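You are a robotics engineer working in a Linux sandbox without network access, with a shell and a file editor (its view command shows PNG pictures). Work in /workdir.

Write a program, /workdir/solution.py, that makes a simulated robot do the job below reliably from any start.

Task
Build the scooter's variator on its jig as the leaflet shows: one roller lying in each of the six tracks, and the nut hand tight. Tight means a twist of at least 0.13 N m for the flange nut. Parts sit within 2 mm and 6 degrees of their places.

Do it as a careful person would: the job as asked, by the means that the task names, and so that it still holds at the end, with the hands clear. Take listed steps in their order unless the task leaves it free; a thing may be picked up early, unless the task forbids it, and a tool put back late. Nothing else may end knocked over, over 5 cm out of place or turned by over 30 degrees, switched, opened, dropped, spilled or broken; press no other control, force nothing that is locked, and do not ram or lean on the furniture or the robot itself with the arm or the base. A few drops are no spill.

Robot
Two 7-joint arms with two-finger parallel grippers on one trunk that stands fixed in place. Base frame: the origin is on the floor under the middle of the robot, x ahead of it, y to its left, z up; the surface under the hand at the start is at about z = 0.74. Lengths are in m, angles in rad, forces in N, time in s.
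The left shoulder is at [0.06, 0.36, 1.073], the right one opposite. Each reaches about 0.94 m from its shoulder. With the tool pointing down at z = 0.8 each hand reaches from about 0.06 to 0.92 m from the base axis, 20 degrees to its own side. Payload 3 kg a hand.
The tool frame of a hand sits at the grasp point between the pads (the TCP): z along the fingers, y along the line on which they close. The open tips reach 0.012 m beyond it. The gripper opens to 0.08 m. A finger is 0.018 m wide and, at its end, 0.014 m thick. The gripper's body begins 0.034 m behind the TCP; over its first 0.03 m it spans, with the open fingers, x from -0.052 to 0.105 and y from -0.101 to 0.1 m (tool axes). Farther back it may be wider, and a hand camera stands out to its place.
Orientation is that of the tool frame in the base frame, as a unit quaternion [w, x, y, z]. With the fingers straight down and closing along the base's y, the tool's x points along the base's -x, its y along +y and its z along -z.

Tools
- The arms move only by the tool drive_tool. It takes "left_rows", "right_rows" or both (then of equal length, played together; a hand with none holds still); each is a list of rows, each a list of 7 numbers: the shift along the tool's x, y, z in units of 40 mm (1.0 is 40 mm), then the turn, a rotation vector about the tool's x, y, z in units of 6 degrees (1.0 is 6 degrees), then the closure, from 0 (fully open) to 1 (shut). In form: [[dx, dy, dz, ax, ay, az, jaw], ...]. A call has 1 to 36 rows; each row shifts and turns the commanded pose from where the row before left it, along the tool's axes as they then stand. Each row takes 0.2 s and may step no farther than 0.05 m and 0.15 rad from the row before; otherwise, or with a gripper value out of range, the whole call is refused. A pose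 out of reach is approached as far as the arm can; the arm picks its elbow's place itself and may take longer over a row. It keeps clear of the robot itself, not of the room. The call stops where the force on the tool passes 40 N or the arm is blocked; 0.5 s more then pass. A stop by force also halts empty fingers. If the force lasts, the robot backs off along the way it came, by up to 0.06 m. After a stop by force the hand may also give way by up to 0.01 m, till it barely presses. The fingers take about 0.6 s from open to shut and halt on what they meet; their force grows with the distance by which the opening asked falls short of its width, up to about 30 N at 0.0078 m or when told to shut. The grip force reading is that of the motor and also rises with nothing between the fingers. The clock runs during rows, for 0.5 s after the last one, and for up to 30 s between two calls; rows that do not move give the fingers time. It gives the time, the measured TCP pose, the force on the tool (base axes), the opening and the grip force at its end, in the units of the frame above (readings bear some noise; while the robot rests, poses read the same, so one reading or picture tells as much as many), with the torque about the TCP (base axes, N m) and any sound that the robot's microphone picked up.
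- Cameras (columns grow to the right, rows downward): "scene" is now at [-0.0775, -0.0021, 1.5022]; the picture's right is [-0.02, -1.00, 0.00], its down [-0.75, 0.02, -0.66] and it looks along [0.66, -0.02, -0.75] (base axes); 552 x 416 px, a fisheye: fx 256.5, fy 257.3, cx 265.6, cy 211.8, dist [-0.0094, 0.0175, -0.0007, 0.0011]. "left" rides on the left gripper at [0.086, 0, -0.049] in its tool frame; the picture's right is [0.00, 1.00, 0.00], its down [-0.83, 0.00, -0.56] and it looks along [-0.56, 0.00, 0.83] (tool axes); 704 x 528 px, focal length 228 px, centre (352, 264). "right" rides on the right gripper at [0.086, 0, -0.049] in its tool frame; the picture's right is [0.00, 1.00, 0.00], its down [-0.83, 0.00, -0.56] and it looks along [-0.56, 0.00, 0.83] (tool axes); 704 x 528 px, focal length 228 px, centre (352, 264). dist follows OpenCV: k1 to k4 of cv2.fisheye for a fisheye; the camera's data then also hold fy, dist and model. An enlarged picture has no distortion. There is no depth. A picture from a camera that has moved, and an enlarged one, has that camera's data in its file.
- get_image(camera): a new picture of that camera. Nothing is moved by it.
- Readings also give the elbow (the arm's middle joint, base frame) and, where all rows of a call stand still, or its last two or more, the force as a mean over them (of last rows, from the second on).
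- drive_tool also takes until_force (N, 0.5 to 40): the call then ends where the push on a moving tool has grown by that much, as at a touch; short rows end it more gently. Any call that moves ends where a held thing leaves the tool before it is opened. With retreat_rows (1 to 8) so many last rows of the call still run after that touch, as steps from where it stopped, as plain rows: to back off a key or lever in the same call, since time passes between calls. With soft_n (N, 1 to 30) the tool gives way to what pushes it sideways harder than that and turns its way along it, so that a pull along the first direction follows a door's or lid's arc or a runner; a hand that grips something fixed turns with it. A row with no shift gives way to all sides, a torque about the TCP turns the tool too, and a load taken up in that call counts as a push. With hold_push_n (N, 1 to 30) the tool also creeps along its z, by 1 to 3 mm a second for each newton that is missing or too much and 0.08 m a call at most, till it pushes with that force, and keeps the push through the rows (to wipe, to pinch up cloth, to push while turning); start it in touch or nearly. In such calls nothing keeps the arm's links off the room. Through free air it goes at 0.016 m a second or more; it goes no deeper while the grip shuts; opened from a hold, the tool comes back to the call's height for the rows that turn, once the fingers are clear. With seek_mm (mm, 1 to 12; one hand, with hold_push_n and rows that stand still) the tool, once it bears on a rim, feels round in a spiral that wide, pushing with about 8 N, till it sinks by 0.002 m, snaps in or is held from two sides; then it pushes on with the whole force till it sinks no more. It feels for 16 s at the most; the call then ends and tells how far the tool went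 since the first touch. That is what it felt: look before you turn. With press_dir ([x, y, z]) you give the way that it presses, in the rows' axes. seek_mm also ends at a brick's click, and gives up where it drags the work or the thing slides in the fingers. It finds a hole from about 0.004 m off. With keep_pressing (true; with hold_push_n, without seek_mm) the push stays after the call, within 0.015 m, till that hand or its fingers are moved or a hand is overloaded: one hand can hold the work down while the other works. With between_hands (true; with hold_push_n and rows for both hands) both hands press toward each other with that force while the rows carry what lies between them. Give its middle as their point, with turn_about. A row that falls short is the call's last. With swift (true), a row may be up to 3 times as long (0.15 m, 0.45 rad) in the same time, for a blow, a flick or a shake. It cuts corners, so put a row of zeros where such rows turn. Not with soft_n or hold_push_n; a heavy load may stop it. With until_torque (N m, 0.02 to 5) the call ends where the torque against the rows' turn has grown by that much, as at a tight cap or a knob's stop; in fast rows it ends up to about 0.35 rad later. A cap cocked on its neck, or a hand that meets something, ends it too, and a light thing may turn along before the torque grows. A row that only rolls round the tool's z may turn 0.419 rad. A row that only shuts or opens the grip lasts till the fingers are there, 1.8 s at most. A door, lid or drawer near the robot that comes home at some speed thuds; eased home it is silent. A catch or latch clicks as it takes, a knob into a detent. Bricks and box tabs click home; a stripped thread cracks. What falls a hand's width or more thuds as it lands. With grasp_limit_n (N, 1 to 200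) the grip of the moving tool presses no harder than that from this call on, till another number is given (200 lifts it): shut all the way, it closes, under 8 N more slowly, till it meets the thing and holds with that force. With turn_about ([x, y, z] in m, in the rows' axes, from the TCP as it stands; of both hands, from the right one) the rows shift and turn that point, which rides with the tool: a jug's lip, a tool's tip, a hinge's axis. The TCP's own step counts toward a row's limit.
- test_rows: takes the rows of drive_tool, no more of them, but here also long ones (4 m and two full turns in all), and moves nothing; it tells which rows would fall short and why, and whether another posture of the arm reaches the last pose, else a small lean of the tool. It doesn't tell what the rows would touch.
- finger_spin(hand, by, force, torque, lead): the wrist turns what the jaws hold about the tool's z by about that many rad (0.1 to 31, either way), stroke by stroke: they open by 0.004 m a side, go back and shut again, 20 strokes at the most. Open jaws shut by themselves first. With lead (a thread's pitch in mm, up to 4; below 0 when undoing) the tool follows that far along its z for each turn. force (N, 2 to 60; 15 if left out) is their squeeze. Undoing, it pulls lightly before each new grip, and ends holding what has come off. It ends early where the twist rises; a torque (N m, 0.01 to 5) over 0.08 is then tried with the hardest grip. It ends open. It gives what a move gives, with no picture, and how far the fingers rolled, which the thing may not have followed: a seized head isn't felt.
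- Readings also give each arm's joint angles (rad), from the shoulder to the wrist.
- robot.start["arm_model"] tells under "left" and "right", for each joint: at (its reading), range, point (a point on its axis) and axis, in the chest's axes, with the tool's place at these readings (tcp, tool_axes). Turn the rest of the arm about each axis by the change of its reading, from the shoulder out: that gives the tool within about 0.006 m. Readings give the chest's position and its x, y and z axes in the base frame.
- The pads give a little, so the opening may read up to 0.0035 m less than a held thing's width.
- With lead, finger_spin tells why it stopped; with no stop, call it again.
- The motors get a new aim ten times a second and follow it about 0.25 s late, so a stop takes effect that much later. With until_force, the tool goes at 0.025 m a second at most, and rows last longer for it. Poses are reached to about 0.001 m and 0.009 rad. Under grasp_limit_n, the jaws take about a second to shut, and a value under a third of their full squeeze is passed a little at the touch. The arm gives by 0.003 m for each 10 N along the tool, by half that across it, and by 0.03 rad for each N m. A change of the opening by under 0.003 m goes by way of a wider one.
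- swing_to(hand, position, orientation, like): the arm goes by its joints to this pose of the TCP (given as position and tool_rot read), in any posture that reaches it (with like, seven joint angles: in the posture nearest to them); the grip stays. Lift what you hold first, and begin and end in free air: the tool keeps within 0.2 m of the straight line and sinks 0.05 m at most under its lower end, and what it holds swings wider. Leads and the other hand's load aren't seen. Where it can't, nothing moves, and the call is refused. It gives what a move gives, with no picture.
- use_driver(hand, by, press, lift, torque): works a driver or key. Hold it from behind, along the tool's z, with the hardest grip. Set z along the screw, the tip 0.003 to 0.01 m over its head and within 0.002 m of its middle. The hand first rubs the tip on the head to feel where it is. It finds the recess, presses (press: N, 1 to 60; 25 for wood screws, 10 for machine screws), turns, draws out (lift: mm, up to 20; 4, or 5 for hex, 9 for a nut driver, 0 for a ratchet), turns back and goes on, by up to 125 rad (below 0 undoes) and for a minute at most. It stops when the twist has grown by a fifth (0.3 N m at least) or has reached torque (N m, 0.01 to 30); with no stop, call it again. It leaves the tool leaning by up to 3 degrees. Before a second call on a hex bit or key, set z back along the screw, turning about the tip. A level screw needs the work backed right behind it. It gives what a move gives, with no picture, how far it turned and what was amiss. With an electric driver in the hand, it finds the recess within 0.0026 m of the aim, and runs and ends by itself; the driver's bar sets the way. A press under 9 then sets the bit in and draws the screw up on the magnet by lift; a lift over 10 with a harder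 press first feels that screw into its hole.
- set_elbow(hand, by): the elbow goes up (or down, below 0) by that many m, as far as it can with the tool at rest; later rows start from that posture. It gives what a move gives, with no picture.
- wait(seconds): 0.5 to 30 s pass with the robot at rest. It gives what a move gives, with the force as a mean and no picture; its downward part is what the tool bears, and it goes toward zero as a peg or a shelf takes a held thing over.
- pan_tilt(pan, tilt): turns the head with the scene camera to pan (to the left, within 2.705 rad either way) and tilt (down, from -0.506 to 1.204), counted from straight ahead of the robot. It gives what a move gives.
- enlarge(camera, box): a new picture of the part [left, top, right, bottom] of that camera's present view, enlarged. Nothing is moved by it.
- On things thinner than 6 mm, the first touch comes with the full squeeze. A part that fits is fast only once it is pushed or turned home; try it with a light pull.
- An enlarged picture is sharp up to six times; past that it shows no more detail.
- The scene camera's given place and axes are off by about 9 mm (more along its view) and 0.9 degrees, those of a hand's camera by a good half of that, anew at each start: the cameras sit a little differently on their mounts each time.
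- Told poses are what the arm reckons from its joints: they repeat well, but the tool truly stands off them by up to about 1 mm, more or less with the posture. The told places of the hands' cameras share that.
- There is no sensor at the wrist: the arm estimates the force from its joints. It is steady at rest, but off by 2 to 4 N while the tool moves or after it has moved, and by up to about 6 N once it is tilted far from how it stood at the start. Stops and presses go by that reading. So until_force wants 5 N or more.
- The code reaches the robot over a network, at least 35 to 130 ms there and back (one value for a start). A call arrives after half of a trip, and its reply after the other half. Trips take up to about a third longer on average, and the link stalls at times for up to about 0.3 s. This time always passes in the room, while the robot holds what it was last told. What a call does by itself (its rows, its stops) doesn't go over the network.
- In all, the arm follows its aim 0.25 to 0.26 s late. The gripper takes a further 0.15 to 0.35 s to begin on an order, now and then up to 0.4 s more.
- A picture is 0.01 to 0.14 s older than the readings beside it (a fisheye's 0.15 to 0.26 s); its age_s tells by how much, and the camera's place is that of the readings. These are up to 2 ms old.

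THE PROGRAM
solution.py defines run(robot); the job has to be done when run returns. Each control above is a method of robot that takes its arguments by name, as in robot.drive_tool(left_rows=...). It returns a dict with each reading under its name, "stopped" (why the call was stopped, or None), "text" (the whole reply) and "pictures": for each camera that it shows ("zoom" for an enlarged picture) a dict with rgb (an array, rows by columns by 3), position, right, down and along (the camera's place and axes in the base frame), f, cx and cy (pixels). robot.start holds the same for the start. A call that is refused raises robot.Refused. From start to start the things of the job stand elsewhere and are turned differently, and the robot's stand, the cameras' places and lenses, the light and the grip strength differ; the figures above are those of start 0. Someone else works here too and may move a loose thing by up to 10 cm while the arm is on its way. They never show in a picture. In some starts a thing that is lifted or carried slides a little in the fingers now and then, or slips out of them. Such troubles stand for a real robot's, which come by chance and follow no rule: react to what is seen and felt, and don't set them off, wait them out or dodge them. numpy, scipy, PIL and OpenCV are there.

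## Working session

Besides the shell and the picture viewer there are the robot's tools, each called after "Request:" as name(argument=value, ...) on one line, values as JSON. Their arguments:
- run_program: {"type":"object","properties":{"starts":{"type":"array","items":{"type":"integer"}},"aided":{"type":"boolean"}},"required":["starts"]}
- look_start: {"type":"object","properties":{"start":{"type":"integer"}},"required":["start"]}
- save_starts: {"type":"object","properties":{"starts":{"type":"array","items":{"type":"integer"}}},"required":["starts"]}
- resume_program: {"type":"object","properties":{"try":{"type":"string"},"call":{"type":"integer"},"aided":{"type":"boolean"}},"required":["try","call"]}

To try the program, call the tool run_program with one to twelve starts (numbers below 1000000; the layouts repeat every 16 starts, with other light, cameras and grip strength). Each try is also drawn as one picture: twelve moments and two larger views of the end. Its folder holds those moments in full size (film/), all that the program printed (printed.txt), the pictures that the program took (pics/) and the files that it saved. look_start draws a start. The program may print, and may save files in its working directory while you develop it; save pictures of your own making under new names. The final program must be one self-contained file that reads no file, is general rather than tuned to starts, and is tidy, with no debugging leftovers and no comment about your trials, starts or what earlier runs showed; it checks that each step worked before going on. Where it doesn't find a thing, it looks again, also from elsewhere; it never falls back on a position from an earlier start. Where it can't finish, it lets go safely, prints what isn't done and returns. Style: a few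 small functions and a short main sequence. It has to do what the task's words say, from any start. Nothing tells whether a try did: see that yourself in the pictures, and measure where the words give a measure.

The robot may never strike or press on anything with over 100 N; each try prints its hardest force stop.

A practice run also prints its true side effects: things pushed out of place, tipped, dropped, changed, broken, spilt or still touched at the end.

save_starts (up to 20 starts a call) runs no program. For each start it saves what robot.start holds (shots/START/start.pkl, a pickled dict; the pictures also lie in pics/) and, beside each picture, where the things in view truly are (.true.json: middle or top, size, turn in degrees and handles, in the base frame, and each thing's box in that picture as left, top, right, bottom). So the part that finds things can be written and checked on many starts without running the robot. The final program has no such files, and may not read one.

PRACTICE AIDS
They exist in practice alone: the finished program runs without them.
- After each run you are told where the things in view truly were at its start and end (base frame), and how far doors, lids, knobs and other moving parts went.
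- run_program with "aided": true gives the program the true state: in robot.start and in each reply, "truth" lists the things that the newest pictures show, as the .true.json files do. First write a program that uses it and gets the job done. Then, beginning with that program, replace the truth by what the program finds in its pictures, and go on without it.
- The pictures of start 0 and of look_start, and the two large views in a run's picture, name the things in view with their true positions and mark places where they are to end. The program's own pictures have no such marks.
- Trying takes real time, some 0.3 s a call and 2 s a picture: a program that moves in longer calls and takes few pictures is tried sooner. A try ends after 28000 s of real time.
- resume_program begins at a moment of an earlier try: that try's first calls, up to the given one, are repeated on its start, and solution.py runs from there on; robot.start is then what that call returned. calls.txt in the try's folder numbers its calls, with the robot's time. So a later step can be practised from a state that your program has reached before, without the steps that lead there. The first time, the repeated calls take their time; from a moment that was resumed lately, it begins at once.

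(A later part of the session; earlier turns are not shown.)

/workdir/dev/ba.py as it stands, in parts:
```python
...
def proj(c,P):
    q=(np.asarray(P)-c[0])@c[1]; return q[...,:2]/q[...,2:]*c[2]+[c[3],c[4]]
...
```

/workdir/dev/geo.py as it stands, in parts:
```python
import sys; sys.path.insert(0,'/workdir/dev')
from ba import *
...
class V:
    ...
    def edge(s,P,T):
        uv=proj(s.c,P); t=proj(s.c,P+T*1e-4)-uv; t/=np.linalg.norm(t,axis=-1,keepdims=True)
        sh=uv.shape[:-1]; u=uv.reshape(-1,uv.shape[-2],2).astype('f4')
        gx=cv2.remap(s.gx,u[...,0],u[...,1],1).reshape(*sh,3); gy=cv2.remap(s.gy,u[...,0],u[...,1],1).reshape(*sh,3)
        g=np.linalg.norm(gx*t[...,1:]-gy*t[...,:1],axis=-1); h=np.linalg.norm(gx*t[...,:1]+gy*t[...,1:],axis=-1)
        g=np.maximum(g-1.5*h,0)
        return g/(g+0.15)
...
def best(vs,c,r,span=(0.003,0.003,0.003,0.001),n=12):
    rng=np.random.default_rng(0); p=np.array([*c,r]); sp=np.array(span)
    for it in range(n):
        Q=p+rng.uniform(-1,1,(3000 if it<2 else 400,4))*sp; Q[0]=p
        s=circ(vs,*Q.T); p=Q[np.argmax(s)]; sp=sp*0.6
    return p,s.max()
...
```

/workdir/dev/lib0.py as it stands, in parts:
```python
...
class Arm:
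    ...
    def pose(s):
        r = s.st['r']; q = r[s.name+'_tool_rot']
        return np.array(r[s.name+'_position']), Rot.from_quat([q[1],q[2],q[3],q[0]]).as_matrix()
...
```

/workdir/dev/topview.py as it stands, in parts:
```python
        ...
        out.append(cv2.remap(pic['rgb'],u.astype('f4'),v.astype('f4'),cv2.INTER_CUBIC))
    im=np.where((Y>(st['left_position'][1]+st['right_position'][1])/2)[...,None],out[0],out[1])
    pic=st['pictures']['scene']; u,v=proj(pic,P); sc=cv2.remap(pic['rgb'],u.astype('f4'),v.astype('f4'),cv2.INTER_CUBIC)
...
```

View /tmp/m.png

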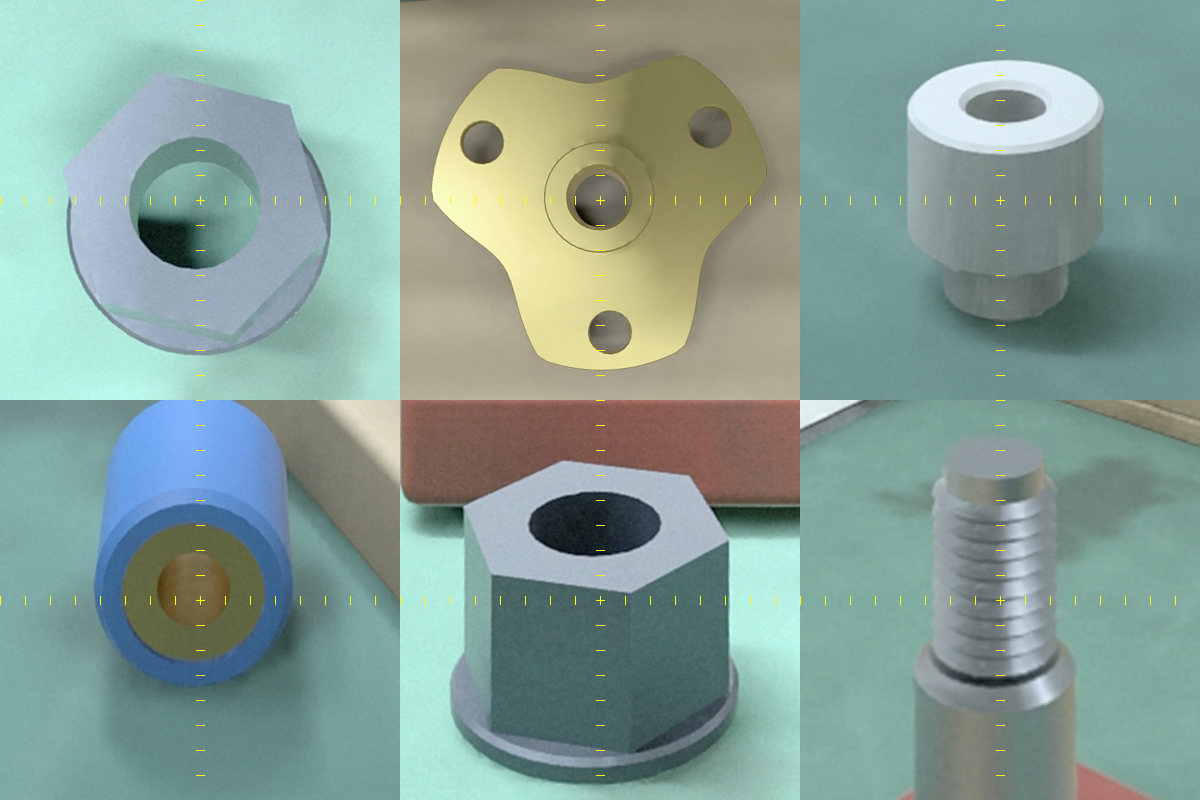

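```bash
cd /workdir; cat > /tmp/a.py <<'E'
import sys,json; sys.path.insert(0,'/workdir/dev')
from geo import *
def planeview(v,o,a,b,n=(600,400),res=0.0003):
    g=(np.arange(n[0])-n[0]/2)*res; h=(np.arange(n[1])-n[1]/2)*res; P=np.array(o)+g[None,:,None]*np.array(a)+h[:,None,None]*np.array(b); uv=proj(v.c,P).astype('f4')
    i=cv2.remap(v.pic['rgb'],uv[...,0],uv[...,1],cv2.INTER_CUBIC); i=np.ascontiguousarray((255*(i/i.max())**0.7).astype('u1'))
    st=0.01/res
    for k in range(-20,21):
        cv2.line(i,(int(n[0]/2+k*st),n[1]//2-3),(int(n[0]/2+k*st),n[1]//2+3),(255,0,0)); cv2.line(i,(n[0]//2-3,int(n[1]/2+k*st)),(n[0]//2+3,int(n[1]/2+k*st)),(255,0,0))
    return i
def tool(r,h):
    q=r[h+'_tool_rot']; return np.array(r[h+'_position']),Rot.from_quat([*q[1:],q[0]]).as_matrix()
ims=[]
v=V(37); p,R=tool(v.r,'right'); ims.append(planeview(v,p+R@[0,0.015,-0.02],R[:,0],R[:,2],(700,350),0.0003))
v=V(39); p,R=tool(v.r,'right'); print(v.r['right_width']); ims.append(planeview(v,p+R@[0,0,-0.02],R[:,1],R[:,2],(700,350),0.0002))
cv2.imwrite('/tmp/m.png',np.hstack(ims)[...,::-1])
# jig: label, plate edges, bolts
vs=[V(i) for i in range(23,32)]; C=np.array([0.714,-0.0092,0])
def seg(name,a,b,ax,z):
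    rng=np.random.default_rng(0); p=np.array([0,z]); sp=np.array([0.002,0.004]); s=np.linspace(0,1,40)[:,None]; a=np.array([*a,0])/1000;b=np.array([*b,0])/1000; n=np.eye(3)[ax]
    for it in range(9):
        Q=p+rng.uniform(-1,1,(600 if it<1 else 150,2))*sp; Q[0]=p
        P=(C+a+(b-a)*s)[None]+(Q[:,:1]*n+Q[:,1:]*[0,0,1])[:,None]
        sc=np.mean([v.edge(P,(b-a)/np.linalg.norm(b-a)).mean(-1) for v in vs],0); p=Q[np.argmax(sc)]; sp*=0.55
    print(name,round((a[ax]+p[0])*1000,2),round(p[1]*1000,1),round(sc.max(),2))
seg('labnear',(-70,-45),(-70,45),0,.756);seg('labfar',(-57,-45),(-57,45),0,.756);seg('labL',(-69,50),(-58,50),1,.756);seg('labR',(-69,-50),(-58,-50),1,.756)
seg('near',(-75,-80),(-75,80),0,.756);seg('far',(75,-80),(75,80),0,.756);seg('L',(-70,90),(70,90),1,.756);seg('R',(-70,-90),(70,-90),1,.756)
for sx in (1,-1):
  for sy in (1,-1):
    p,s=best(vs,C+(sx*0.063,sy*0.078,0.759),0.0045,(0.002,0.002,0.003,0.0005),8); print(np.round((p-[*C,0])*1000,1),s)
# plate outline
v=V(17); a=np.radians(np.arange(0,61,4)); out=[]
for t in a:
    r=np.arange(0.025,0.046,0.00005); prof=0
    for k in range(3):
        for sg in (1,-1):
            th=np.radians(184.0+120*k)+sg*t; P=np.array([0.665,0.1958,0.7654])+r[:,None]*[np.cos(th),np.sin(th),0]; uv=proj(v.c,P).astype('f4')
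            c=cv2.remap(v.pic['rgb'].astype('f4'),uv[None,:,0],uv[None,:,1],1)[0]; y=(c[:,0]+c[:,1])/2/(c[:,2]+5); 
            prof=prof+y
    g=-np.gradient(cv2.GaussianBlur(prof[None],(0,0),3)[0]); g[(r<0.0395)&(t<0.2)]=0
    out.append((round(np.degrees(t)),round(float(r[np.argmax(g)]*1000),1)))
print(out)
E
time python3 /tmp/a.py
```

```text
0.0158
labnear -70.79 754.6 0.91
labfar -57.31 754.2 0.91
labL 50.33 755.0 0.9
labR -50.31 754.9 0.9
near -74.75 753.7 0.79
far 74.31 754.0 0.76
L 89.18 754.0 0.82
R -89.79 753.1 0.78
[ 62.8  78.2 756.5   4.4] 0.9088872397240652
[ 62.9 -78.  756.7   4.5] 0.783110787553968
[-63.1  78.4 756.1   4.3] 0.9210584431985807
[-63.3 -77.9 757.    4.5] 0.8762986361129912
[(0, 42.6), (4, 42.6), (8, 42.6), (12, 42.6), (16, 42.6), (20, 42.6), (24, 42.3), (28, 41.0), (32, 38.9), (36, 36.7), (40, 34.8), (44, 33.0), (48, 31.6), (52, 30.5), (56, 29.8), (60, 29.6)]
real	0m5.822s
user	0m5.080s
sys	0m0.674s
```

View /tmp/m.png

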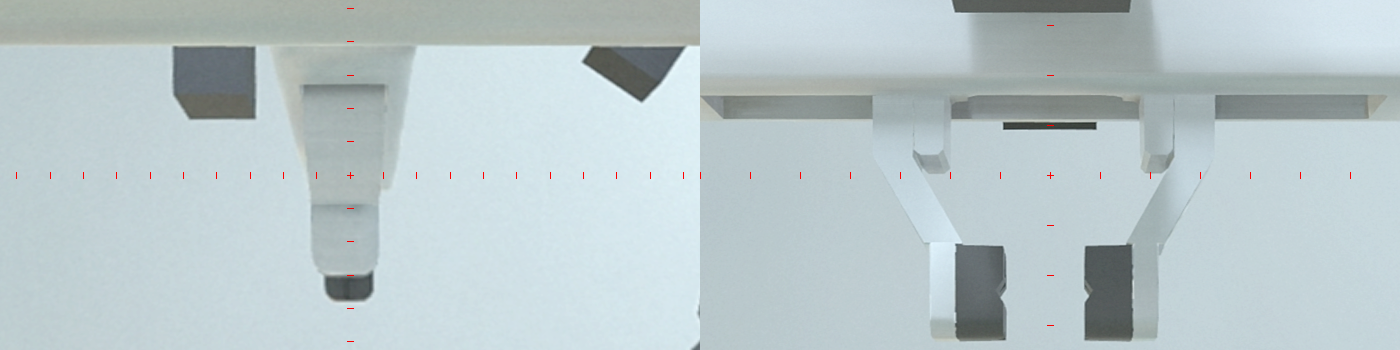

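```bash
mkdir -p /workdir/src; cd /workdir/src; cat > 1_base.py <<'E'
"""Builds the scooter's variator on its jig, in the order of the leaflet.

Lengths are in mm and angles in degrees, except where the robot is spoken to.
A pose is a 4 x 4 matrix. A part's frame has its origin in the middle of the
face that is down when it is built in, and its z along its axis.
"""
import itertools

import cv2
import numpy as np
from scipy.optimize import least_squares
from scipy.spatial.transform import Rotation

X, Y, Z = np.eye(3)
inv, norm = np.linalg.inv, np.linalg.norm


# ------------------------------------------------------------------ geometry

def turn(vector):
    """The pose that turns about a vector by its length in degrees."""
    T = np.eye(4)
    T[:3, :3] = cv2.Rodrigues(np.radians(np.asarray(vector, float)))[0]
    return T


def shift(vector):
    T = np.eye(4)
    T[:3, 3] = vector
    return T


def placed(T, point):
    """T's orientation at another point."""
    return shift(point - T[:3, 3]) @ T


def apply(T, points):
    return np.asarray(points) @ T[:3, :3].T + T[:3, 3]


def unit(v):
    return v / np.maximum(norm(v, axis=-1, keepdims=True), 1e-12)


def polar(radius, angle, z=0.0):
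    a = np.radians(angle)
    return np.stack(np.broadcast_arrays(radius * np.cos(a), radius * np.sin(a), z), -1)


def bearing(v):
    return np.degrees(np.arctan2(v[1], v[0]))


def wrap(angle, period=360.0):
    return (angle + period / 2) % period - period / 2


def angle_between(a, b):
    return np.degrees(np.arctan2(norm(np.cross(a, b)), np.dot(a, b)))


def swing(a, b):
    """The shortest turn that takes direction a to direction b."""
    return turn(unit(np.cross(a, b)) * angle_between(a, b))


def turn_vector(T):
    return np.degrees(Rotation.from_matrix(T[:3, :3]).as_rotvec())


E
cat > 2_shapes.py <<'E'
# --------------------------------------------------------------- part shapes

def circle(radius, z, centre=(0, 0, 0), corners=48):
    return polar(radius, np.linspace(0, 360, corners + 1), z) + centre


def rectangle(x0, x1, y, z):
    return np.array([(x0, -y, z), (x1, -y, z), (x1, y, z), (x0, y, z), (x0, -y, z)])


def strokes(lines, spacing):
    """Evenly spaced points on polylines, and the lines' directions there."""
    points, directions = [np.zeros((0, 3))], [np.zeros((0, 3))]
    for line in lines:
        steps = np.diff(np.asarray(line, float), axis=0)
        ends = np.cumsum(norm(steps, axis=1))
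        count = max(1, round(ends[-1] / spacing))
        at = (np.arange(count) + 0.5) * ends[-1] / count
        k = np.searchsorted(ends, at)
        points.append(np.asarray(line)[k + 1] - unit(steps[k]) * (ends[k] - at)[:, None])
        directions.append(unit(steps[k]))
    return np.vstack(points), np.vstack(directions)


class Shape:
    """A turned body, given by its section (radius, height), and further edges on it.

    rings: the section's corners that show as edges (all if left out);
    posts: upright cylinders (centre, radius, foot, top); period: its symmetry
    about the axis (0 if round); grain: the size of its features that a search needs.
    """

    def __init__(self, name, section, rings=None, lines=(), posts=(), period=0, grain=0.6):
        self.name, self.period, self.grain = name, period, grain
        rings = section if rings is None else rings
        lines = [circle(r, z) for r, z in rings if r > 0] + list(lines)
        self.points, self.directions = strokes(lines, 2.5 * grain)
        self.posts = list(posts) + [(np.zeros(3), r, z0, z1)
                                    for (r, z0), (r1, z1) in zip(rings, rings[1:])
                                    if r == r1 and z1 > z0 + 3]
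        self.radius, self.height = np.max(section, axis=0)
        self.middle = Z * self.height / 2
        solid = np.zeros((round(self.height * 10) + 3, round(self.radius * 10) + 3), np.uint8)
        cv2.fillPoly(solid, [np.round(np.array(section) * 10).astype(np.int32) + (0, 1)], 1)
        self.solid = cv2.erode(solid, np.ones((3, 3))) > 0

    def contains(self, points):
        rows, columns = self.solid.shape
        r = np.minimum(np.hypot(points[..., 0], points[..., 1]) * 10 + 0.5, columns - 1)
        z = np.clip(points[..., 2] * 10 + 1.5, 0, rows - 1)
        return self.solid[z.astype(int), r.astype(int)]

    def edges(self, eye):
        """The edge points, and their directions, that show from a point in its frame."""
        points, directions = [self.points], [self.directions]
        for centre, radius, foot, top in self.posts:
            away = np.hypot(*(eye - centre)[:2])
            if away > 1.5 * radius:
                sides = bearing(eye - centre) + np.degrees(np.arccos(radius / away)) * np.array([-1, 1])
                heights = np.arange(foot + self.grain, top, 2 * self.grain)
                points.append(centre + polar(radius, sides[:, None], heights).reshape(-1, 3))
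                directions.append(np.tile(Z, (len(points[-1]), 1)))
        points, directions = np.vstack(points), np.vstack(directions)
        sight = points[:, None] + unit(eye - points)[:, None] * np.geomspace(0.3, 40, 14)[:, None]
        shows = ~self.contains(sight).any(axis=1)
        return points[shows], directions[shows]


def washer_section(inner, outer, height, bevel_in, bevel_out):
    return [(inner + bevel_in, 0), (outer - bevel_out, 0), (outer, bevel_out),
            (outer, height - bevel_out), (outer - bevel_out, height), (inner + bevel_in, height),
            (inner, height - bevel_in), (inner, bevel_in)]


def plate_outline():
    angles = np.arange(0, 361, 4)
    radii = np.interp(np.abs(wrap(angles, 120)), [0, 22, 28, 36, 44, 52, 60],
                      [42.5, 42.5, 41, 36.7, 33, 30.5, 29.6])
    return polar(radii, angles, 2)


PINS = polar(33, np.array([0, 120, 240]))
TRACKS = np.arange(30, 360, 60)

SHIM = Shape("shim", washer_section(6.95, 13.5, 2, 0.4, 0.4))
WASHER = Shape("washer", washer_section(5.4, 11, 2.5, 0.5, 0.4))
SLEEVE = Shape("sleeve", washer_section(6.7, 10, 28, 0.75, 0.4))
ROLLER = Shape("roller", washer_section(3, 8, 13, 0, 0.8)[:-2],
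               lines=[circle(5.8, 0), circle(5.8, 13)])
BUSH = Shape("bush", [(3.2, 0), (5, 0), (5, 5), (8, 5), (8, 14.7), (7.7, 15), (3.7, 15), (3.2, 14.5)])
NUT = Shape("nut", [(5.3, 0), (11.5, 0), (11.5, 1.6), (9.5, 1.6), (9.5, 14), (5.3, 14)],
            rings=[(5.3, 0), (11.5, 0), (11.5, 1.4), (5.3, 14)], period=60,
            lines=[circle(10.97, 14, corners=6)]
            + [polar(10.97, a, np.array([2, 14])) for a in range(0, 360, 60)])
PLATE = Shape("plate", [(6.8, 0), (29, 0), (29, 2), (13, 2), (13, 12), (7.7, 12.4), (6.8, 11.6)],
              rings=[(13, 2), (13, 12), (7.7, 12.4), (6.8, 11.6)], period=120, grain=1,
              lines=[plate_outline()] + [circle(5.3, 2, pin) for pin in PINS])
SHEAVE = Shape("sheave", [(10.3, 0), (14, 0), (45, 7), (45, 26), (42, 26), (42, 18), (13.5, 18),
                          (13.5, 25.5), (10.3, 25.5)],
               rings=[(45, 7), (45, 26), (42, 26), (13.5, 25.5), (10.9, 25.5)], period=120, grain=1,
               lines=[circle(2, 38.8, pin) for pin in PINS]
               + [apply(turn(Z * a), [(15, y, 18), (40, y, 18)]) for a in TRACKS for y in (-7.25, 7.25)],
               posts=[(pin, 2.75, 24, 38) for pin in PINS])
JIG = Shape("jig", [(0, 36), (45, 36), (45, 38.7), (6.5, 48.3), (6.5, 88.5), (5, 90), (5, 102.5),
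                    (3.9, 102.5), (3.9, 104.7), (0, 104.7)],
            rings=[(45, 38.7), (3.9, 104.7)], period=360, grain=1.2,
            lines=[rectangle(-70.8, -57.3, 50.3, 14.2), circle(3.9, 104.7), circle(3.9, 104.7)]
            + [circle(4.5, 16.3, (x, y, 0)) for x in (-63, 63) for y in (-78.1, 78.1)],
            posts=[(np.zeros(3), 6.5, 50, 88)])


E
cat > 3_vision.py <<'E'
# -------------------------------------------------------------------- vision

class View:
    """A picture of a hand camera, with the poses of the camera and the tool."""

    def __init__(self, picture, tool, mount, gap):
        self.rgb, self.focal = picture["rgb"], picture["f"]
        self.centre = np.array([picture["cx"], picture["cy"]]) - 0.5
        self.tool, self.camera, self.gap = tool, tool @ mount, gap
        self.eye = self.camera[:3, 3]
        self.levels = {}

    def pixels(self, points):
        q = (points - self.eye) @ self.camera[:3, :3]
        return q[..., :2] / np.maximum(q[..., 2:], 1) * self.focal + self.centre

    def on_level(self, pixel, z):
        """The point at height z that shows at a pixel."""
        ray = self.camera[:3, :3] @ np.append((pixel - self.centre) / self.focal, 1)
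        return self.eye + ray * (z - self.eye[2]) / ray[2]

    def scale(self, point):
        """Pixels to the mm at a point."""
        return self.focal / ((point - self.eye) @ self.camera[:3, 2])

    def shows(self, points):
        """Which points are in the picture and not behind the hand."""
        uv = self.pixels(points)
        shown = ((uv > 2) & (uv < np.array(self.rgb.shape[1::-1]) - 3)).all(axis=-1)
        here, eye = apply(inv(self.tool), points), apply(inv(self.tool), self.eye)
        for x in (-9.5, 0, 9.5):
            part = (x - here[..., 0]) / (eye[0] - here[..., 0])
            y, z = np.moveaxis(here + (eye - here) * part[..., None], -1, 0)[1:]
            y = np.abs(y) - self.gap / 2 - np.clip(-7 - z, 0, 17) * 0.6
            shown &= ~((part > 0) & (part < 1) & ((z < -32) | ((z < 12.5) & (y > -0.3) & (y < 15.5))))
        return shown

    def colours(self, points):
        uv = self.pixels(points).astype(np.float32).reshape(-1, points.shape[-2], 2)
        found = cv2.remap(self.rgb, uv, None, cv2.INTER_LINEAR, borderMode=cv2.BORDER_REPLICATE)
        return found.reshape(points.shape).astype(np.float32)

    def level(self, shrink):
        """The picture's slopes at 1 / shrink of its size, their noise, and a map of its
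        edges as complex numbers: strength up to 1, and twice the normal's angle."""
        if shrink not in self.levels:
            image = cv2.GaussianBlur(np.sqrt(self.rgb.astype(np.float32) + 4), (0, 0), 0.45 * shrink + 0.5)
            image = cv2.warpAffine(image, np.eye(2, 3) / shrink, (round(image.shape[1] / shrink),
                                                                 round(image.shape[0] / shrink)),
                                   borderMode=cv2.BORDER_REPLICATE)
            gx, gy = (cv2.Scharr(image, -1, *order) / 32 for order in ((1, 0), (0, 1)))
            double = ((gx + 1j * gy) ** 2).sum(axis=2)
            size = np.sqrt(np.abs(double)).astype(np.float32) + 1e-6
            noise = 2.5 * np.median(size) + 0.02
            crest = (size / cv2.dilate(size, np.ones((3, 3)))) ** 2
            edges = double / (size ** 2 + (1.5 * noise) ** 2) * crest
            self.levels[shrink] = gx, gy, noise, edges.astype(np.complex64)
        return self.levels[shrink]

    def outline(self, shape, T):
        """The visible edge points of a posed shape, their pixels and their normals there."""
        points, directions = shape.edges(apply(inv(T), self.eye))
        world = apply(T, points)
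        shown = self.shows(world)
        uv = self.pixels(world[shown])
        along = unit(self.pixels(apply(T, points[shown] + 0.1 * directions[shown])) - uv)
        return points[shown], uv, along[:, ::-1] * (1, -1)

    def crossings(self, uv, normals, shrink, span):
        """Offsets and strengths of the edges that cross the normals near the pixels."""
        gx, gy, noise, _ = self.level(shrink)
        steps = np.arange(-span - 1, span + 2)
        at = (uv[:, None] / shrink + normals[:, None] * steps[:, None]).astype(np.float32)
        gx, gy = (cv2.remap(g, at, None, cv2.INTER_LINEAR) for g in (gx, gy))
        nx, ny = normals.T[:, :, None, None]
        across, aside = norm(gx * nx + gy * ny, axis=2), norm(gx * ny - gy * nx, axis=2)[:, 1:-1]
        before, here, after = across[:, :-2], across[:, 1:-1], across[:, 2:]
        peak = (here > before) & (here >= after)
        offsets = steps[1:-1] + peak * (after - before) / (4 * here - 2 * before - 2 * after + 1e-9 + ~peak)
        size = np.maximum(here - 1.5 * aside, 0) ** 2
        return offsets * shrink, peak * size / (size + noise ** 2)


def grain_in(view, shape, T):
    """How far the picture may be shrunk for a search of this shape."""
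    return max(1.0, round(2 * view.scale(T[:3, 3]) * shape.grain) / 2)


def search(view, shape, guesses, reach):
    """Slides each guessed pose over the picture by up to reach; gives (score, pose), best first."""
    shrink = grain_in(view, shape, guesses[0])
    span = int(reach * view.scale(guesses[0][:3, 3]) / shrink) + 1
    edges = np.pad(view.level(shrink)[3], span + 1)
    slides = np.mgrid[-span:span + 1, -span:span + 1].reshape(2, -1)
    found = []
    for T in guesses:
        _, uv, normals = view.outline(shape, T)
        if len(uv) < 12:
            continue
        u, v = np.round(uv / shrink).astype(int).T + span + 1
        met = edges.take((v * edges.shape[1] + u)[:, None] + slides[1] * edges.shape[1] + slides[0])
        scores = ((normals @ (1, -1j)).astype(np.complex64) ** 2 @ met).real / len(uv)
        middle = apply(T, shape.middle)
        moved = view.on_level(view.pixels(middle) + slides[:, scores.argmax()] * shrink, middle[2])
        found.append((scores.max(), shift(moved - middle) @ T))
    return sorted(found, key=lambda item: -item[0])


def refine(view, shape, T, slack, axes=np.eye(4)):
    """Fits a shape's edges to the picture's; gives (share of edges met, pose).

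    slack: how far it is likely to shift along and turn about the given axes."""
    middle = placed(axes, apply(T, shape.middle))
    start = inv(middle) @ T
    slack = np.maximum(np.array(slack, float), 1e-4)
    x, coarse = np.zeros(6), grain_in(view, shape, T)

    def posed(change):
        return middle @ shift(change[:3]) @ turn(change[3:]) @ start

    for shrink in (coarse, max(1.0, round(coarse) / 2), max(1.0, round(coarse / 2) / 2)):
        points, uv, normals = view.outline(shape, posed(x))
        if len(uv) < 12:
            return 0.0, T
        slopes = np.stack([((view.pixels(apply(posed(x + 0.01 * e), points)) - uv) * normals).sum(1) * 100
                           for e in np.eye(6)], axis=1)
        offsets, strengths = view.crossings(uv, normals, shrink, 6)
        step = np.zeros(6)
        for width in np.geomspace(2.2, 0.7, 8) * shrink:
            votes = strengths * np.exp(-0.5 * ((offsets - (slopes @ step)[:, None]) / width) ** 2)
            total = votes.sum(axis=1) + 1e-9
            weighted = slopes.T * total / (total + 0.3) / (3 * width) ** 2
            step = np.linalg.solve(weighted @ slopes + np.diag(slack ** -2),
                                   weighted @ ((votes * offsets).sum(axis=1) / total) - x / slack ** 2)
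        x = x + step
    misses = (offsets - (slopes @ step)[:, None]) / shrink
    return (strengths * np.exp(-0.5 * misses ** 2)).max(axis=1).mean(), posed(x)


def locate(view, shape, guesses, reach, slack, keep=3):
    """The best fit (score, pose) of a shape near some guessed poses."""
    fits = [refine(view, shape, T, slack) for _, T in search(view, shape, guesses, reach)[:keep]]
    return max(fits, key=lambda fit: fit[0], default=(0.0, guesses[0]))


LENS = np.array([[0, -0.8271, -0.5621, 86], [1, 0, 0, 0], [0, -0.5621, 0.8271, -49], [0, 0, 0, 1]])


def fit_mount(views, seen, jig):
    """The camera's pose on the hand, and the jig's, under which all views of the jig agree.

    seen: the jig's pose as fitted in each view. Also gives each view's error."""
    marks = np.vstack([rectangle(-63, 63, 78, 16)[:4], circle(45, 38.7, corners=4)[:4], [Z * 105] * 2])
    local = [apply(inv(view.camera) @ T, marks) for view, T in zip(views, seen)]

    def unpack(x):
        return LENS @ shift(x[:3]) @ turn(x[3:6]), jig @ shift(x[6:9]) @ turn(Z * x[9])

    def errors(x):
        mount, T = unpack(x)
        misses = []
        for view, true in zip(views, local):
            q = apply(inv(view.tool @ mount) @ T, marks)
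            misses.append((q[:, :2] / q[:, 2:] - true[:, :2] / true[:, 2:]) * true[:, 2:])
        return np.ravel(misses)

    x = least_squares(errors, np.zeros(10), loss="soft_l1", f_scale=0.3).x
    return *unpack(x), np.sqrt((errors(x).reshape(len(views), -1) ** 2).mean(axis=1))


E
cat > ../dev/util.py <<'E'
import glob, pickle, time, sys
SRC=''.join(open(f).read() for f in sorted(glob.glob('/workdir/src/[1-8]_*.py')))
exec(compile(SRC,'src','exec'))
np.set_printoptions(precision=2,suppress=True,linewidth=170)
def toolpose(pic,r,h,mode='b'):
    C=np.eye(4); C[:3,:3]=Rotation.from_matrix(np.array([pic['right'],pic['down'],pic['along']]).T).as_matrix(); C[:3,3]=np.array(pic['position'])*1000
    T=C@inv(LENS)
    return T if mode=='a' else placed(T,np.array(r[h+'_position'])*1000)
def draw(view,items,gamma=0.7):
    im=np.ascontiguousarray((255*(view.rgb/view.rgb.max())**gamma).astype('u1')[...,::-1])
    for shape,T in items:
        for u,v in view.outline(shape,T)[1]:
            cv2.circle(im,(int(u*16),int(v*16)),14,(0,0,255),-1,cv2.LINE_AA,4)
    return im
def mont(ims,cols,w=704,out='/tmp/m.png'):
    ims=[cv2.resize(i,(w,w*3//4),interpolation=cv2.INTER_AREA) for i in ims]
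    while len(ims)%cols: ims.append(np.zeros_like(ims[0]))
    cv2.imwrite(out,np.vstack([np.hstack(ims[i:i+cols]) for i in range(0,len(ims),cols)]))
E
cat > /tmp/a.py <<'E'
exec(open('/workdir/dev/util.py').read())
L=pickle.load(open('/workdir/runs/005_start0/geo.pkl','rb'))
out={}
for h in ('left','right'):
  for mode in 'ab':
    t0=time.time()
    vs=[View(p,toolpose(p,r,h,mode),LENS,80) for t,a,p,r in L if t=='cal' and a==h]
    fits=[locate(v,JIG,[shift((715,-10,740+dz)) for dz in (-12,-6,0,6,12)],20,(10,10,10,1,1,3)) for v in vs]
    m,J,e=fit_mount(vs,[f[1] for f in fits],shift((715,-10,740)))
    print(h,mode,np.array([f[0] for f in fits]),'\n  ',(inv(LENS)@m)[:3,3],turn_vector(inv(LENS)@m),J[:3,3],bearing(J[:3,0]),e,time.time()-t0)
    out[h]=m
pickle.dump(out,open('/workdir/dev/mount0.pkl','wb'))
E
python3 /tmp/a.py
```

```text
left a [0.88 0.87 0.88 0.9  0.88 0.92 0.84 0.91 0.96] 
   [ -4.43   1.17 -10.32] [ 0.2  -0.17 -0.55] [715.02  -9.55 739.07] 0.05408181180063632 [0.16 0.16 0.07 0.19 0.06 0.14 0.3  0.21 0.14] 0.7168841361999512
left b [0.88 0.87 0.88 0.89 0.88 0.92 0.84 0.91 0.96] 
   [ -4.37   1.23 -10.46] [ 0.19 -0.19 -0.47] [714.44  -9.5  739.16] -0.034432247378114234 [0.24 0.22 0.1  0.12 0.11 0.1  0.17 0.1  0.21] 0.5553209781646729
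right a [0.91 0.88 0.9  0.88 0.91 0.87 0.9  0.92 0.95] 
   [-2.79  2.72 -6.68] [0.25 0.05 0.11] [714.    -9.18 740.34] -0.026193823903965227 [0.12 0.21 0.07 0.13 0.09 0.13 0.05 0.08 0.1 ] 0.5301330089569092
right b [0.91 0.88 0.9  0.88 0.91 0.87 0.9  0.92 0.95] 
   [-2.92  2.9  -6.52] [0.28 0.1  0.06] [714.78  -9.92 739.81] 0.04211556726445331 [0.21 0.13 0.09 0.15 0.09 0.16 0.16 0.09 0.12] 0.547910213470459
```

```bash
cd /workdir; cat > /tmp/a.py <<'E'
exec(open('/workdir/dev/util.py').read())
L=pickle.load(open('/workdir/runs/005_start0/geo.pkl','rb')); M=pickle.load(open('/workdir/dev/mount0.pkl','rb'))
ims=[]
def up(p,per): return [shift(p)@turn(Z*a) for a in np.arange(0,max(per,1),8)]
cases=[(10,JIG,[shift((715,-10,740))]),(12,SHEAVE,up((656,330,752),120)),(14,SHEAVE,up((656,330,752),120)),(15,SHEAVE,up((656,330,752),120)),(18,PLATE,up((665,196,764),120)),(17,PLATE,up((665,196,764),120)),(19,SHIM,up((554,353,762),0)),(20,WASHER,up((563,224,762),0)),
 (21,NUT,up((614,61,740),60)),(22,SLEEVE,up((658,434,740),0)),(32,BUSH,up((551,-96,740),0)),(33,BUSH,up((551,-96,740),0)),(34,ROLLER,[shift((524,-195,748))@turn(Z*a)@turn(Y*90)@shift(-Z*6.5) for a in range(0,180,10)])]
for i,s,g in cases:
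    t,h,p,r=L[i]; v=View(p,toolpose(p,r,h),M[h],80); t0=time.time()
    sc,T=locate(v,s,g,8,(5,5,3,.3,.3,10)); print(i,s.name,round(sc,2),T[:3,3],T[:3,2],round(bearing(T[:3,0]),2),len(v.outline(s,T)[1]),round(time.time()-t0,2))
    if i not in (14,15,17,33): ims.append(draw(v,[(s,T)]))
mont(ims,3,520)
E
python3 /tmp/a.py
```

```text
10 jig 0.73 [714.66  -9.9  738.55] [-0.  0.  1.] -0.22 197 0.08
12 sheave 0.73 [655.16 330.23 751.15] [ 0. -0.  1.] 63.8 502 0.08
14 sheave 0.85 [655.23 330.18 751.43] [ 0. -0.  1.] 63.83 456 0.09
15 sheave 0.67 [655.13 329.68 751.08] [ 0. -0.  1.] 63.72 498 0.09
18 plate 0.65 [664.19 196.02 763.48] [0. 0. 1.] 63.81 237 0.07
17 plate 0.72 [664.43 195.71 762.49] [0. 0. 1.] 63.72 212 0.06
19 shim 0.63 [553.35 353.23 760.74] [ 0. -0.  1.] 0.17 229 0.04
20 washer 0.66 [561.85 223.69 761.12] [0. 0. 1.] -0.1 179 0.04
21 nut 0.78 [614.35  61.74 738.42] [-0. -0.  1.] 15.79 148 0.06
22 sleeve 0.77 [657.8  433.59 738.11] [-0.  0.  1.] 1.2 208 0.05
32 bush 0.73 [554.91 -95.84 737.56] [0. 0. 1.] -0.39 132 0.04
33 bush 0.77 [551.75 -96.05 738.01] [-0. -0.  1.] 0.73 128 0.03
34 roller 0.7 [ 520.75 -200.55  747.43] [0.48 0.88 0.  ] 68.0 135 0.05
```

View /tmp/m.png

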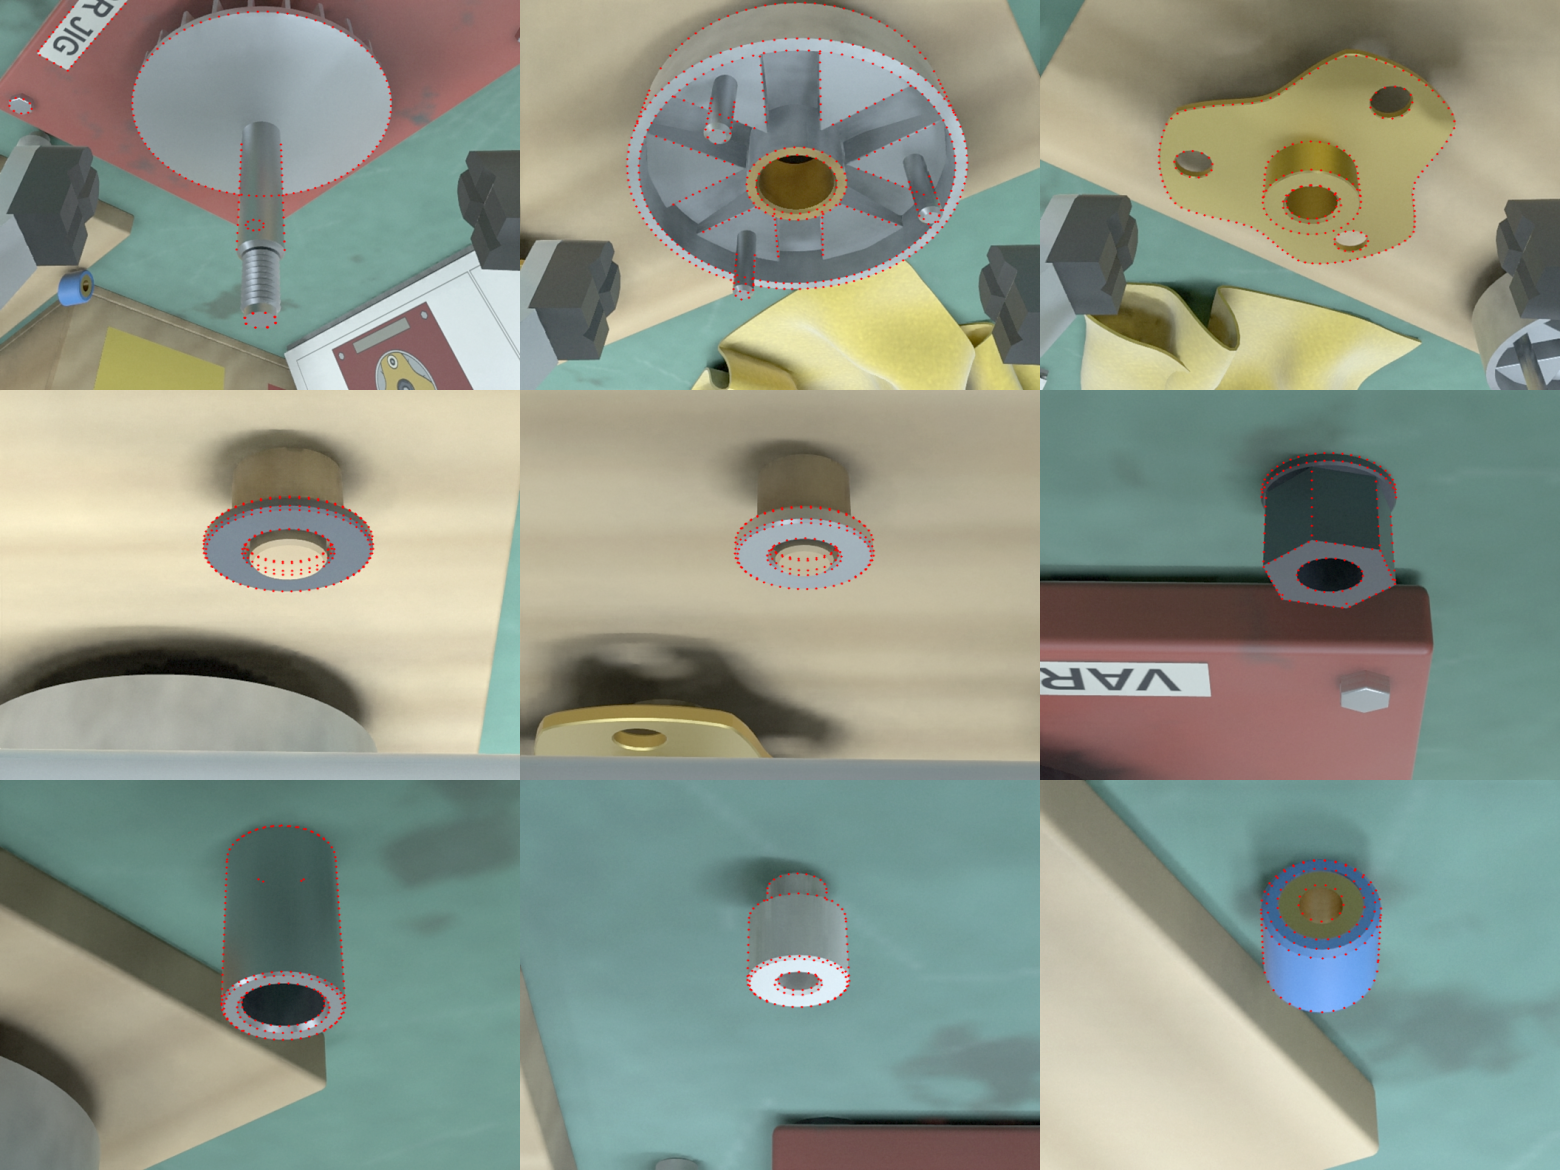

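```bash
cd /workdir; cat > dev/dims.py <<'E'
exec(open('/workdir/dev/util.py').read())
def tri(vs,Ts,shape):
    A=np.zeros((3,3));b=np.zeros(3)
    for v,T in zip(vs,Ts):
        d=unit(apply(T,shape.middle)-v.eye); m=np.eye(3)-np.outer(d,d); A+=m; b+=m@v.eye
    return np.linalg.solve(A+1e-6*np.eye(3),b+1e-6*apply(Ts[0],shape.middle))
def dims(make,p0,vs,Ts,mid=None,rounds=3,names=None):
    p=np.array(p0,float)
    for it in range(rounds):
        s=make(*p)
        c=tri(vs,Ts,s) if mid is None else mid
        for k,v in enumerate(vs):
            d=unit(apply(Ts[k],s.middle)-v.eye); T=shift(d*((c-apply(Ts[k],s.middle))@d))@Ts[k]
            Ts[k]=refine(v,s,T,(1,1,0.01,.1,.1,1),swing(Z,d) if 0 else swing(Z,-d))[1]
        def score(p):
            s=make(*p); tot=0
            for v,T in zip(vs,Ts):
                _,uv,n=v.outline(s,T); o,st=v.crossings(uv,n,1.0,4); tot+=(st*np.exp(-0.5*(o/1.0)**2)).max(1).mean()
            return tot/len(vs)
        for i in range(len(p)):
            ds=np.arange(-0.6,0.61,0.05)*(2 if it==0 else 1); sc=[]
            for d in ds:
                q=p.copy(); q[i]+=d
                try: sc.append(score(q))
                except Exception as e: sc.append(0)
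            p[i]+=ds[np.argmax(np.array(sc)-0.004*abs(ds))]
    print(s.name,p,'mid',c,'score',round(score(p),3)); return p
E
cat > /tmp/a.py <<'E'
exec(open('/workdir/dev/dims.py').read())
L=pickle.load(open('/workdir/runs/005_start0/geo.pkl','rb')); M=pickle.load(open('/workdir/dev/mount0.pkl','rb'))
import json
def V(i):
    t,h,p,r=L[i]; return View(p,toolpose(p,r,h),M[h],80)
def old(n):
    d=json.load(open(f'runs/004_start0/pics/{n}_zoom.json')); d['rgb']=cv2.imread(f'runs/004_start0/pics/{n}_zoom.png')[...,::-1].copy()
    return View(d,shift((-.6,-.2,0))@toolpose(d,0,0,'a'),M['left'],80)
def up(p,per): return [shift(p)@turn(Z*a) for a in np.arange(0,max(per,1),8)]
def go(make,p0,vs,g,mid=None):
    s=make(*p0); Ts=[locate(v,s,g,8,(5,5,3,.3,.3,10))[1] for v in vs]; dims(make,p0,vs,Ts,mid)
go(lambda rs,zs,R,b,h,ri,ci:Shape('bush',[(ri,0),(rs,0),(rs,zs),(R,zs),(R,h-b),(R-b,h),(ri+ci,h),(ri,h-ci)]),(5,5,7.9,.3,15,3.2,.5),[V(32),V(33)],up((551,-96,740),0))
go(lambda ri,R,h,a,b:Shape('sleeve',washer_section(ri,R,h,a,b)),(6.7,10,28,.75,.4),[V(22),old('022')],up((658,434,740),0))
go(lambda ri,R,h,a,b:Shape('shim',washer_section(ri,R,h,a,b)),(6.95,13.5,2,.4,.4),[V(19),old('015')],up((554,353,762),0))
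go(lambda ri,R,h,a,b:Shape('washer',washer_section(ri,R,h,a,b)),(5.4,11,2.5,.5,.4),[V(20),old('018')],up((563,224,762),0))
go(lambda ri,R,hf,h,c:Shape("nut", [(ri, 0), (R, 0), (R, 1.6), (9.5, 1.6), (9.5, h), (ri, h)],rings=[(ri, 0), (R, 0), (R, hf), (ri, h)], period=60,lines=[circle(c, h, corners=6)]+ [polar(c, a, np.array([2, h])) for a in range(0, 360, 60)]),(5.3,11.5,1.4,14,10.97),[V(21),old('020')],up((614,61,740),60))
go(lambda ri,R,h,b,rb:Shape("roller", washer_section(ri, R, h, 0, b)[:-2],lines=[circle(rb, 0), circle(rb, h)]),(3,8,13,.8,5.8),[V(34),V(35)],[shift((524,-195,748))@turn(Z*a)@turn(Y*90)@shift(-Z*6.5) for a in range(0,180,10)])
go(lambda R,zh,zt,rc,ri,zi,rh:Shape("plate", [(ri, 0), (29, 0), (29, 2), (R, 2), (R, zh), (rc, zt), (ri, zi)],rings=[(R, 2), (R, zh), (rc, zt), (ri, zi)], period=120, grain=1,lines=[plate_outline()] + [circle(rh, 2, pin) for pin in PINS]),(13,12,12.4,7.7,6.8,11.6,5.3),[V(16),V(17),V(18)],up((665,196,764),120))
go(lambda z0,ri,rh,zh,rb,rp,zp,w,zi,rq:Shape("sheave", [(10.3, 0), (14, 0), (45, z0), (45, 26), (ri, 26), (ri, zi), (rh, zi),(rh, zh), (10.3, zh)],rings=[(45, z0), (45, 26), (ri, 26), (rh, zh), (rb, zh)], period=120, grain=1,lines=[circle(rp, zp, pin) for pin in PINS]+ [apply(turn(Z * a), [(15, y, zi), (40, y, zi)]) for a in TRACKS for y in (-w, w)],posts=[(pin, rq, 24, 38) for pin in PINS]),(7,42,13.5,25.5,10.9,2,38.8,7.25,18,2.75),[V(i) for i in range(11,16)],up((656,330,752),120))
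for idx in ([0,1,2,3,4,5,8,10],[23,24,25,26,27,31]):
  go(lambda zr,zt,rt,rs,zb,rb,x0,x1,y:Shape("jig", [(0, 36), (45, 36), (45, zr), (6.5, 48.3), (6.5, 88.5), (5, 90), (5, 102.5),(rt, 102.5), (rt, zt), (0, zt)],rings=[(45, zr), (rt, zt)], period=360, grain=1.2,lines=[rectangle(x0, x1, y, 14.2), circle(rt, zt), circle(rt, zt)]+ [circle(rb, zb, (x, y, 0)) for x in (-63, 63) for y in (-78.1, 78.1)],posts=[(np.zeros(3), rs, 50, 88)]),(38.7,104.3,3.9,6.5,16.3,4.5,-70.8,-57.3,50.3),[V(i) for i in idx],[shift((715,-10,740))])
E
time python3 /tmp/a.py
```

```text
bush [ 4.75  5.35  7.85  0.4  15.05  3.25  0.55] mid [551.42 -96.01 746.71] score 0.853
sleeve [ 6.75 10.   28.    0.75  0.4 ] mid [657.39 433.89 752.37] score 0.709
shim [ 7.   13.55  2.    0.35  0.4 ] mid [553.52 353.26 761.66] score 0.779
washer [ 5.45 11.05  2.5   0.4   0.4 ] mid [562.17 223.73 762.22] score 0.698
nut [ 5.3  11.5   0.15 13.95 11.02] mid [613.76  61.71 745.69] score 0.707
roller [ 2.55  7.95 13.05  0.7   5.65] mid [ 523.72 -195.38  747.85] score 0.732
plate [12.8  12.3  12.7   7.6   6.85 11.75  5.3 ] mid [664.19 195.74 769.69] score 0.683
sheave [ 7.45 41.9  13.5  25.5  10.9   2.   38.55  7.15 17.8   2.95] mid [655.17 330.34 764.34] score 0.794
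jig [ 38.85 104.3    4.     6.4   16.2    4.45 -70.6  -57.3   49.95] mid [714.43  -9.5  791.14] score 0.904
jig [ 39.1  104.8    3.95   6.4   16.2    4.5  -70.65 -57.25  50.25] mid [714.8   -9.95 792.  ] score 0.917
real	0m20.787s
user	0m22.918s
sys	0m0.252s
```

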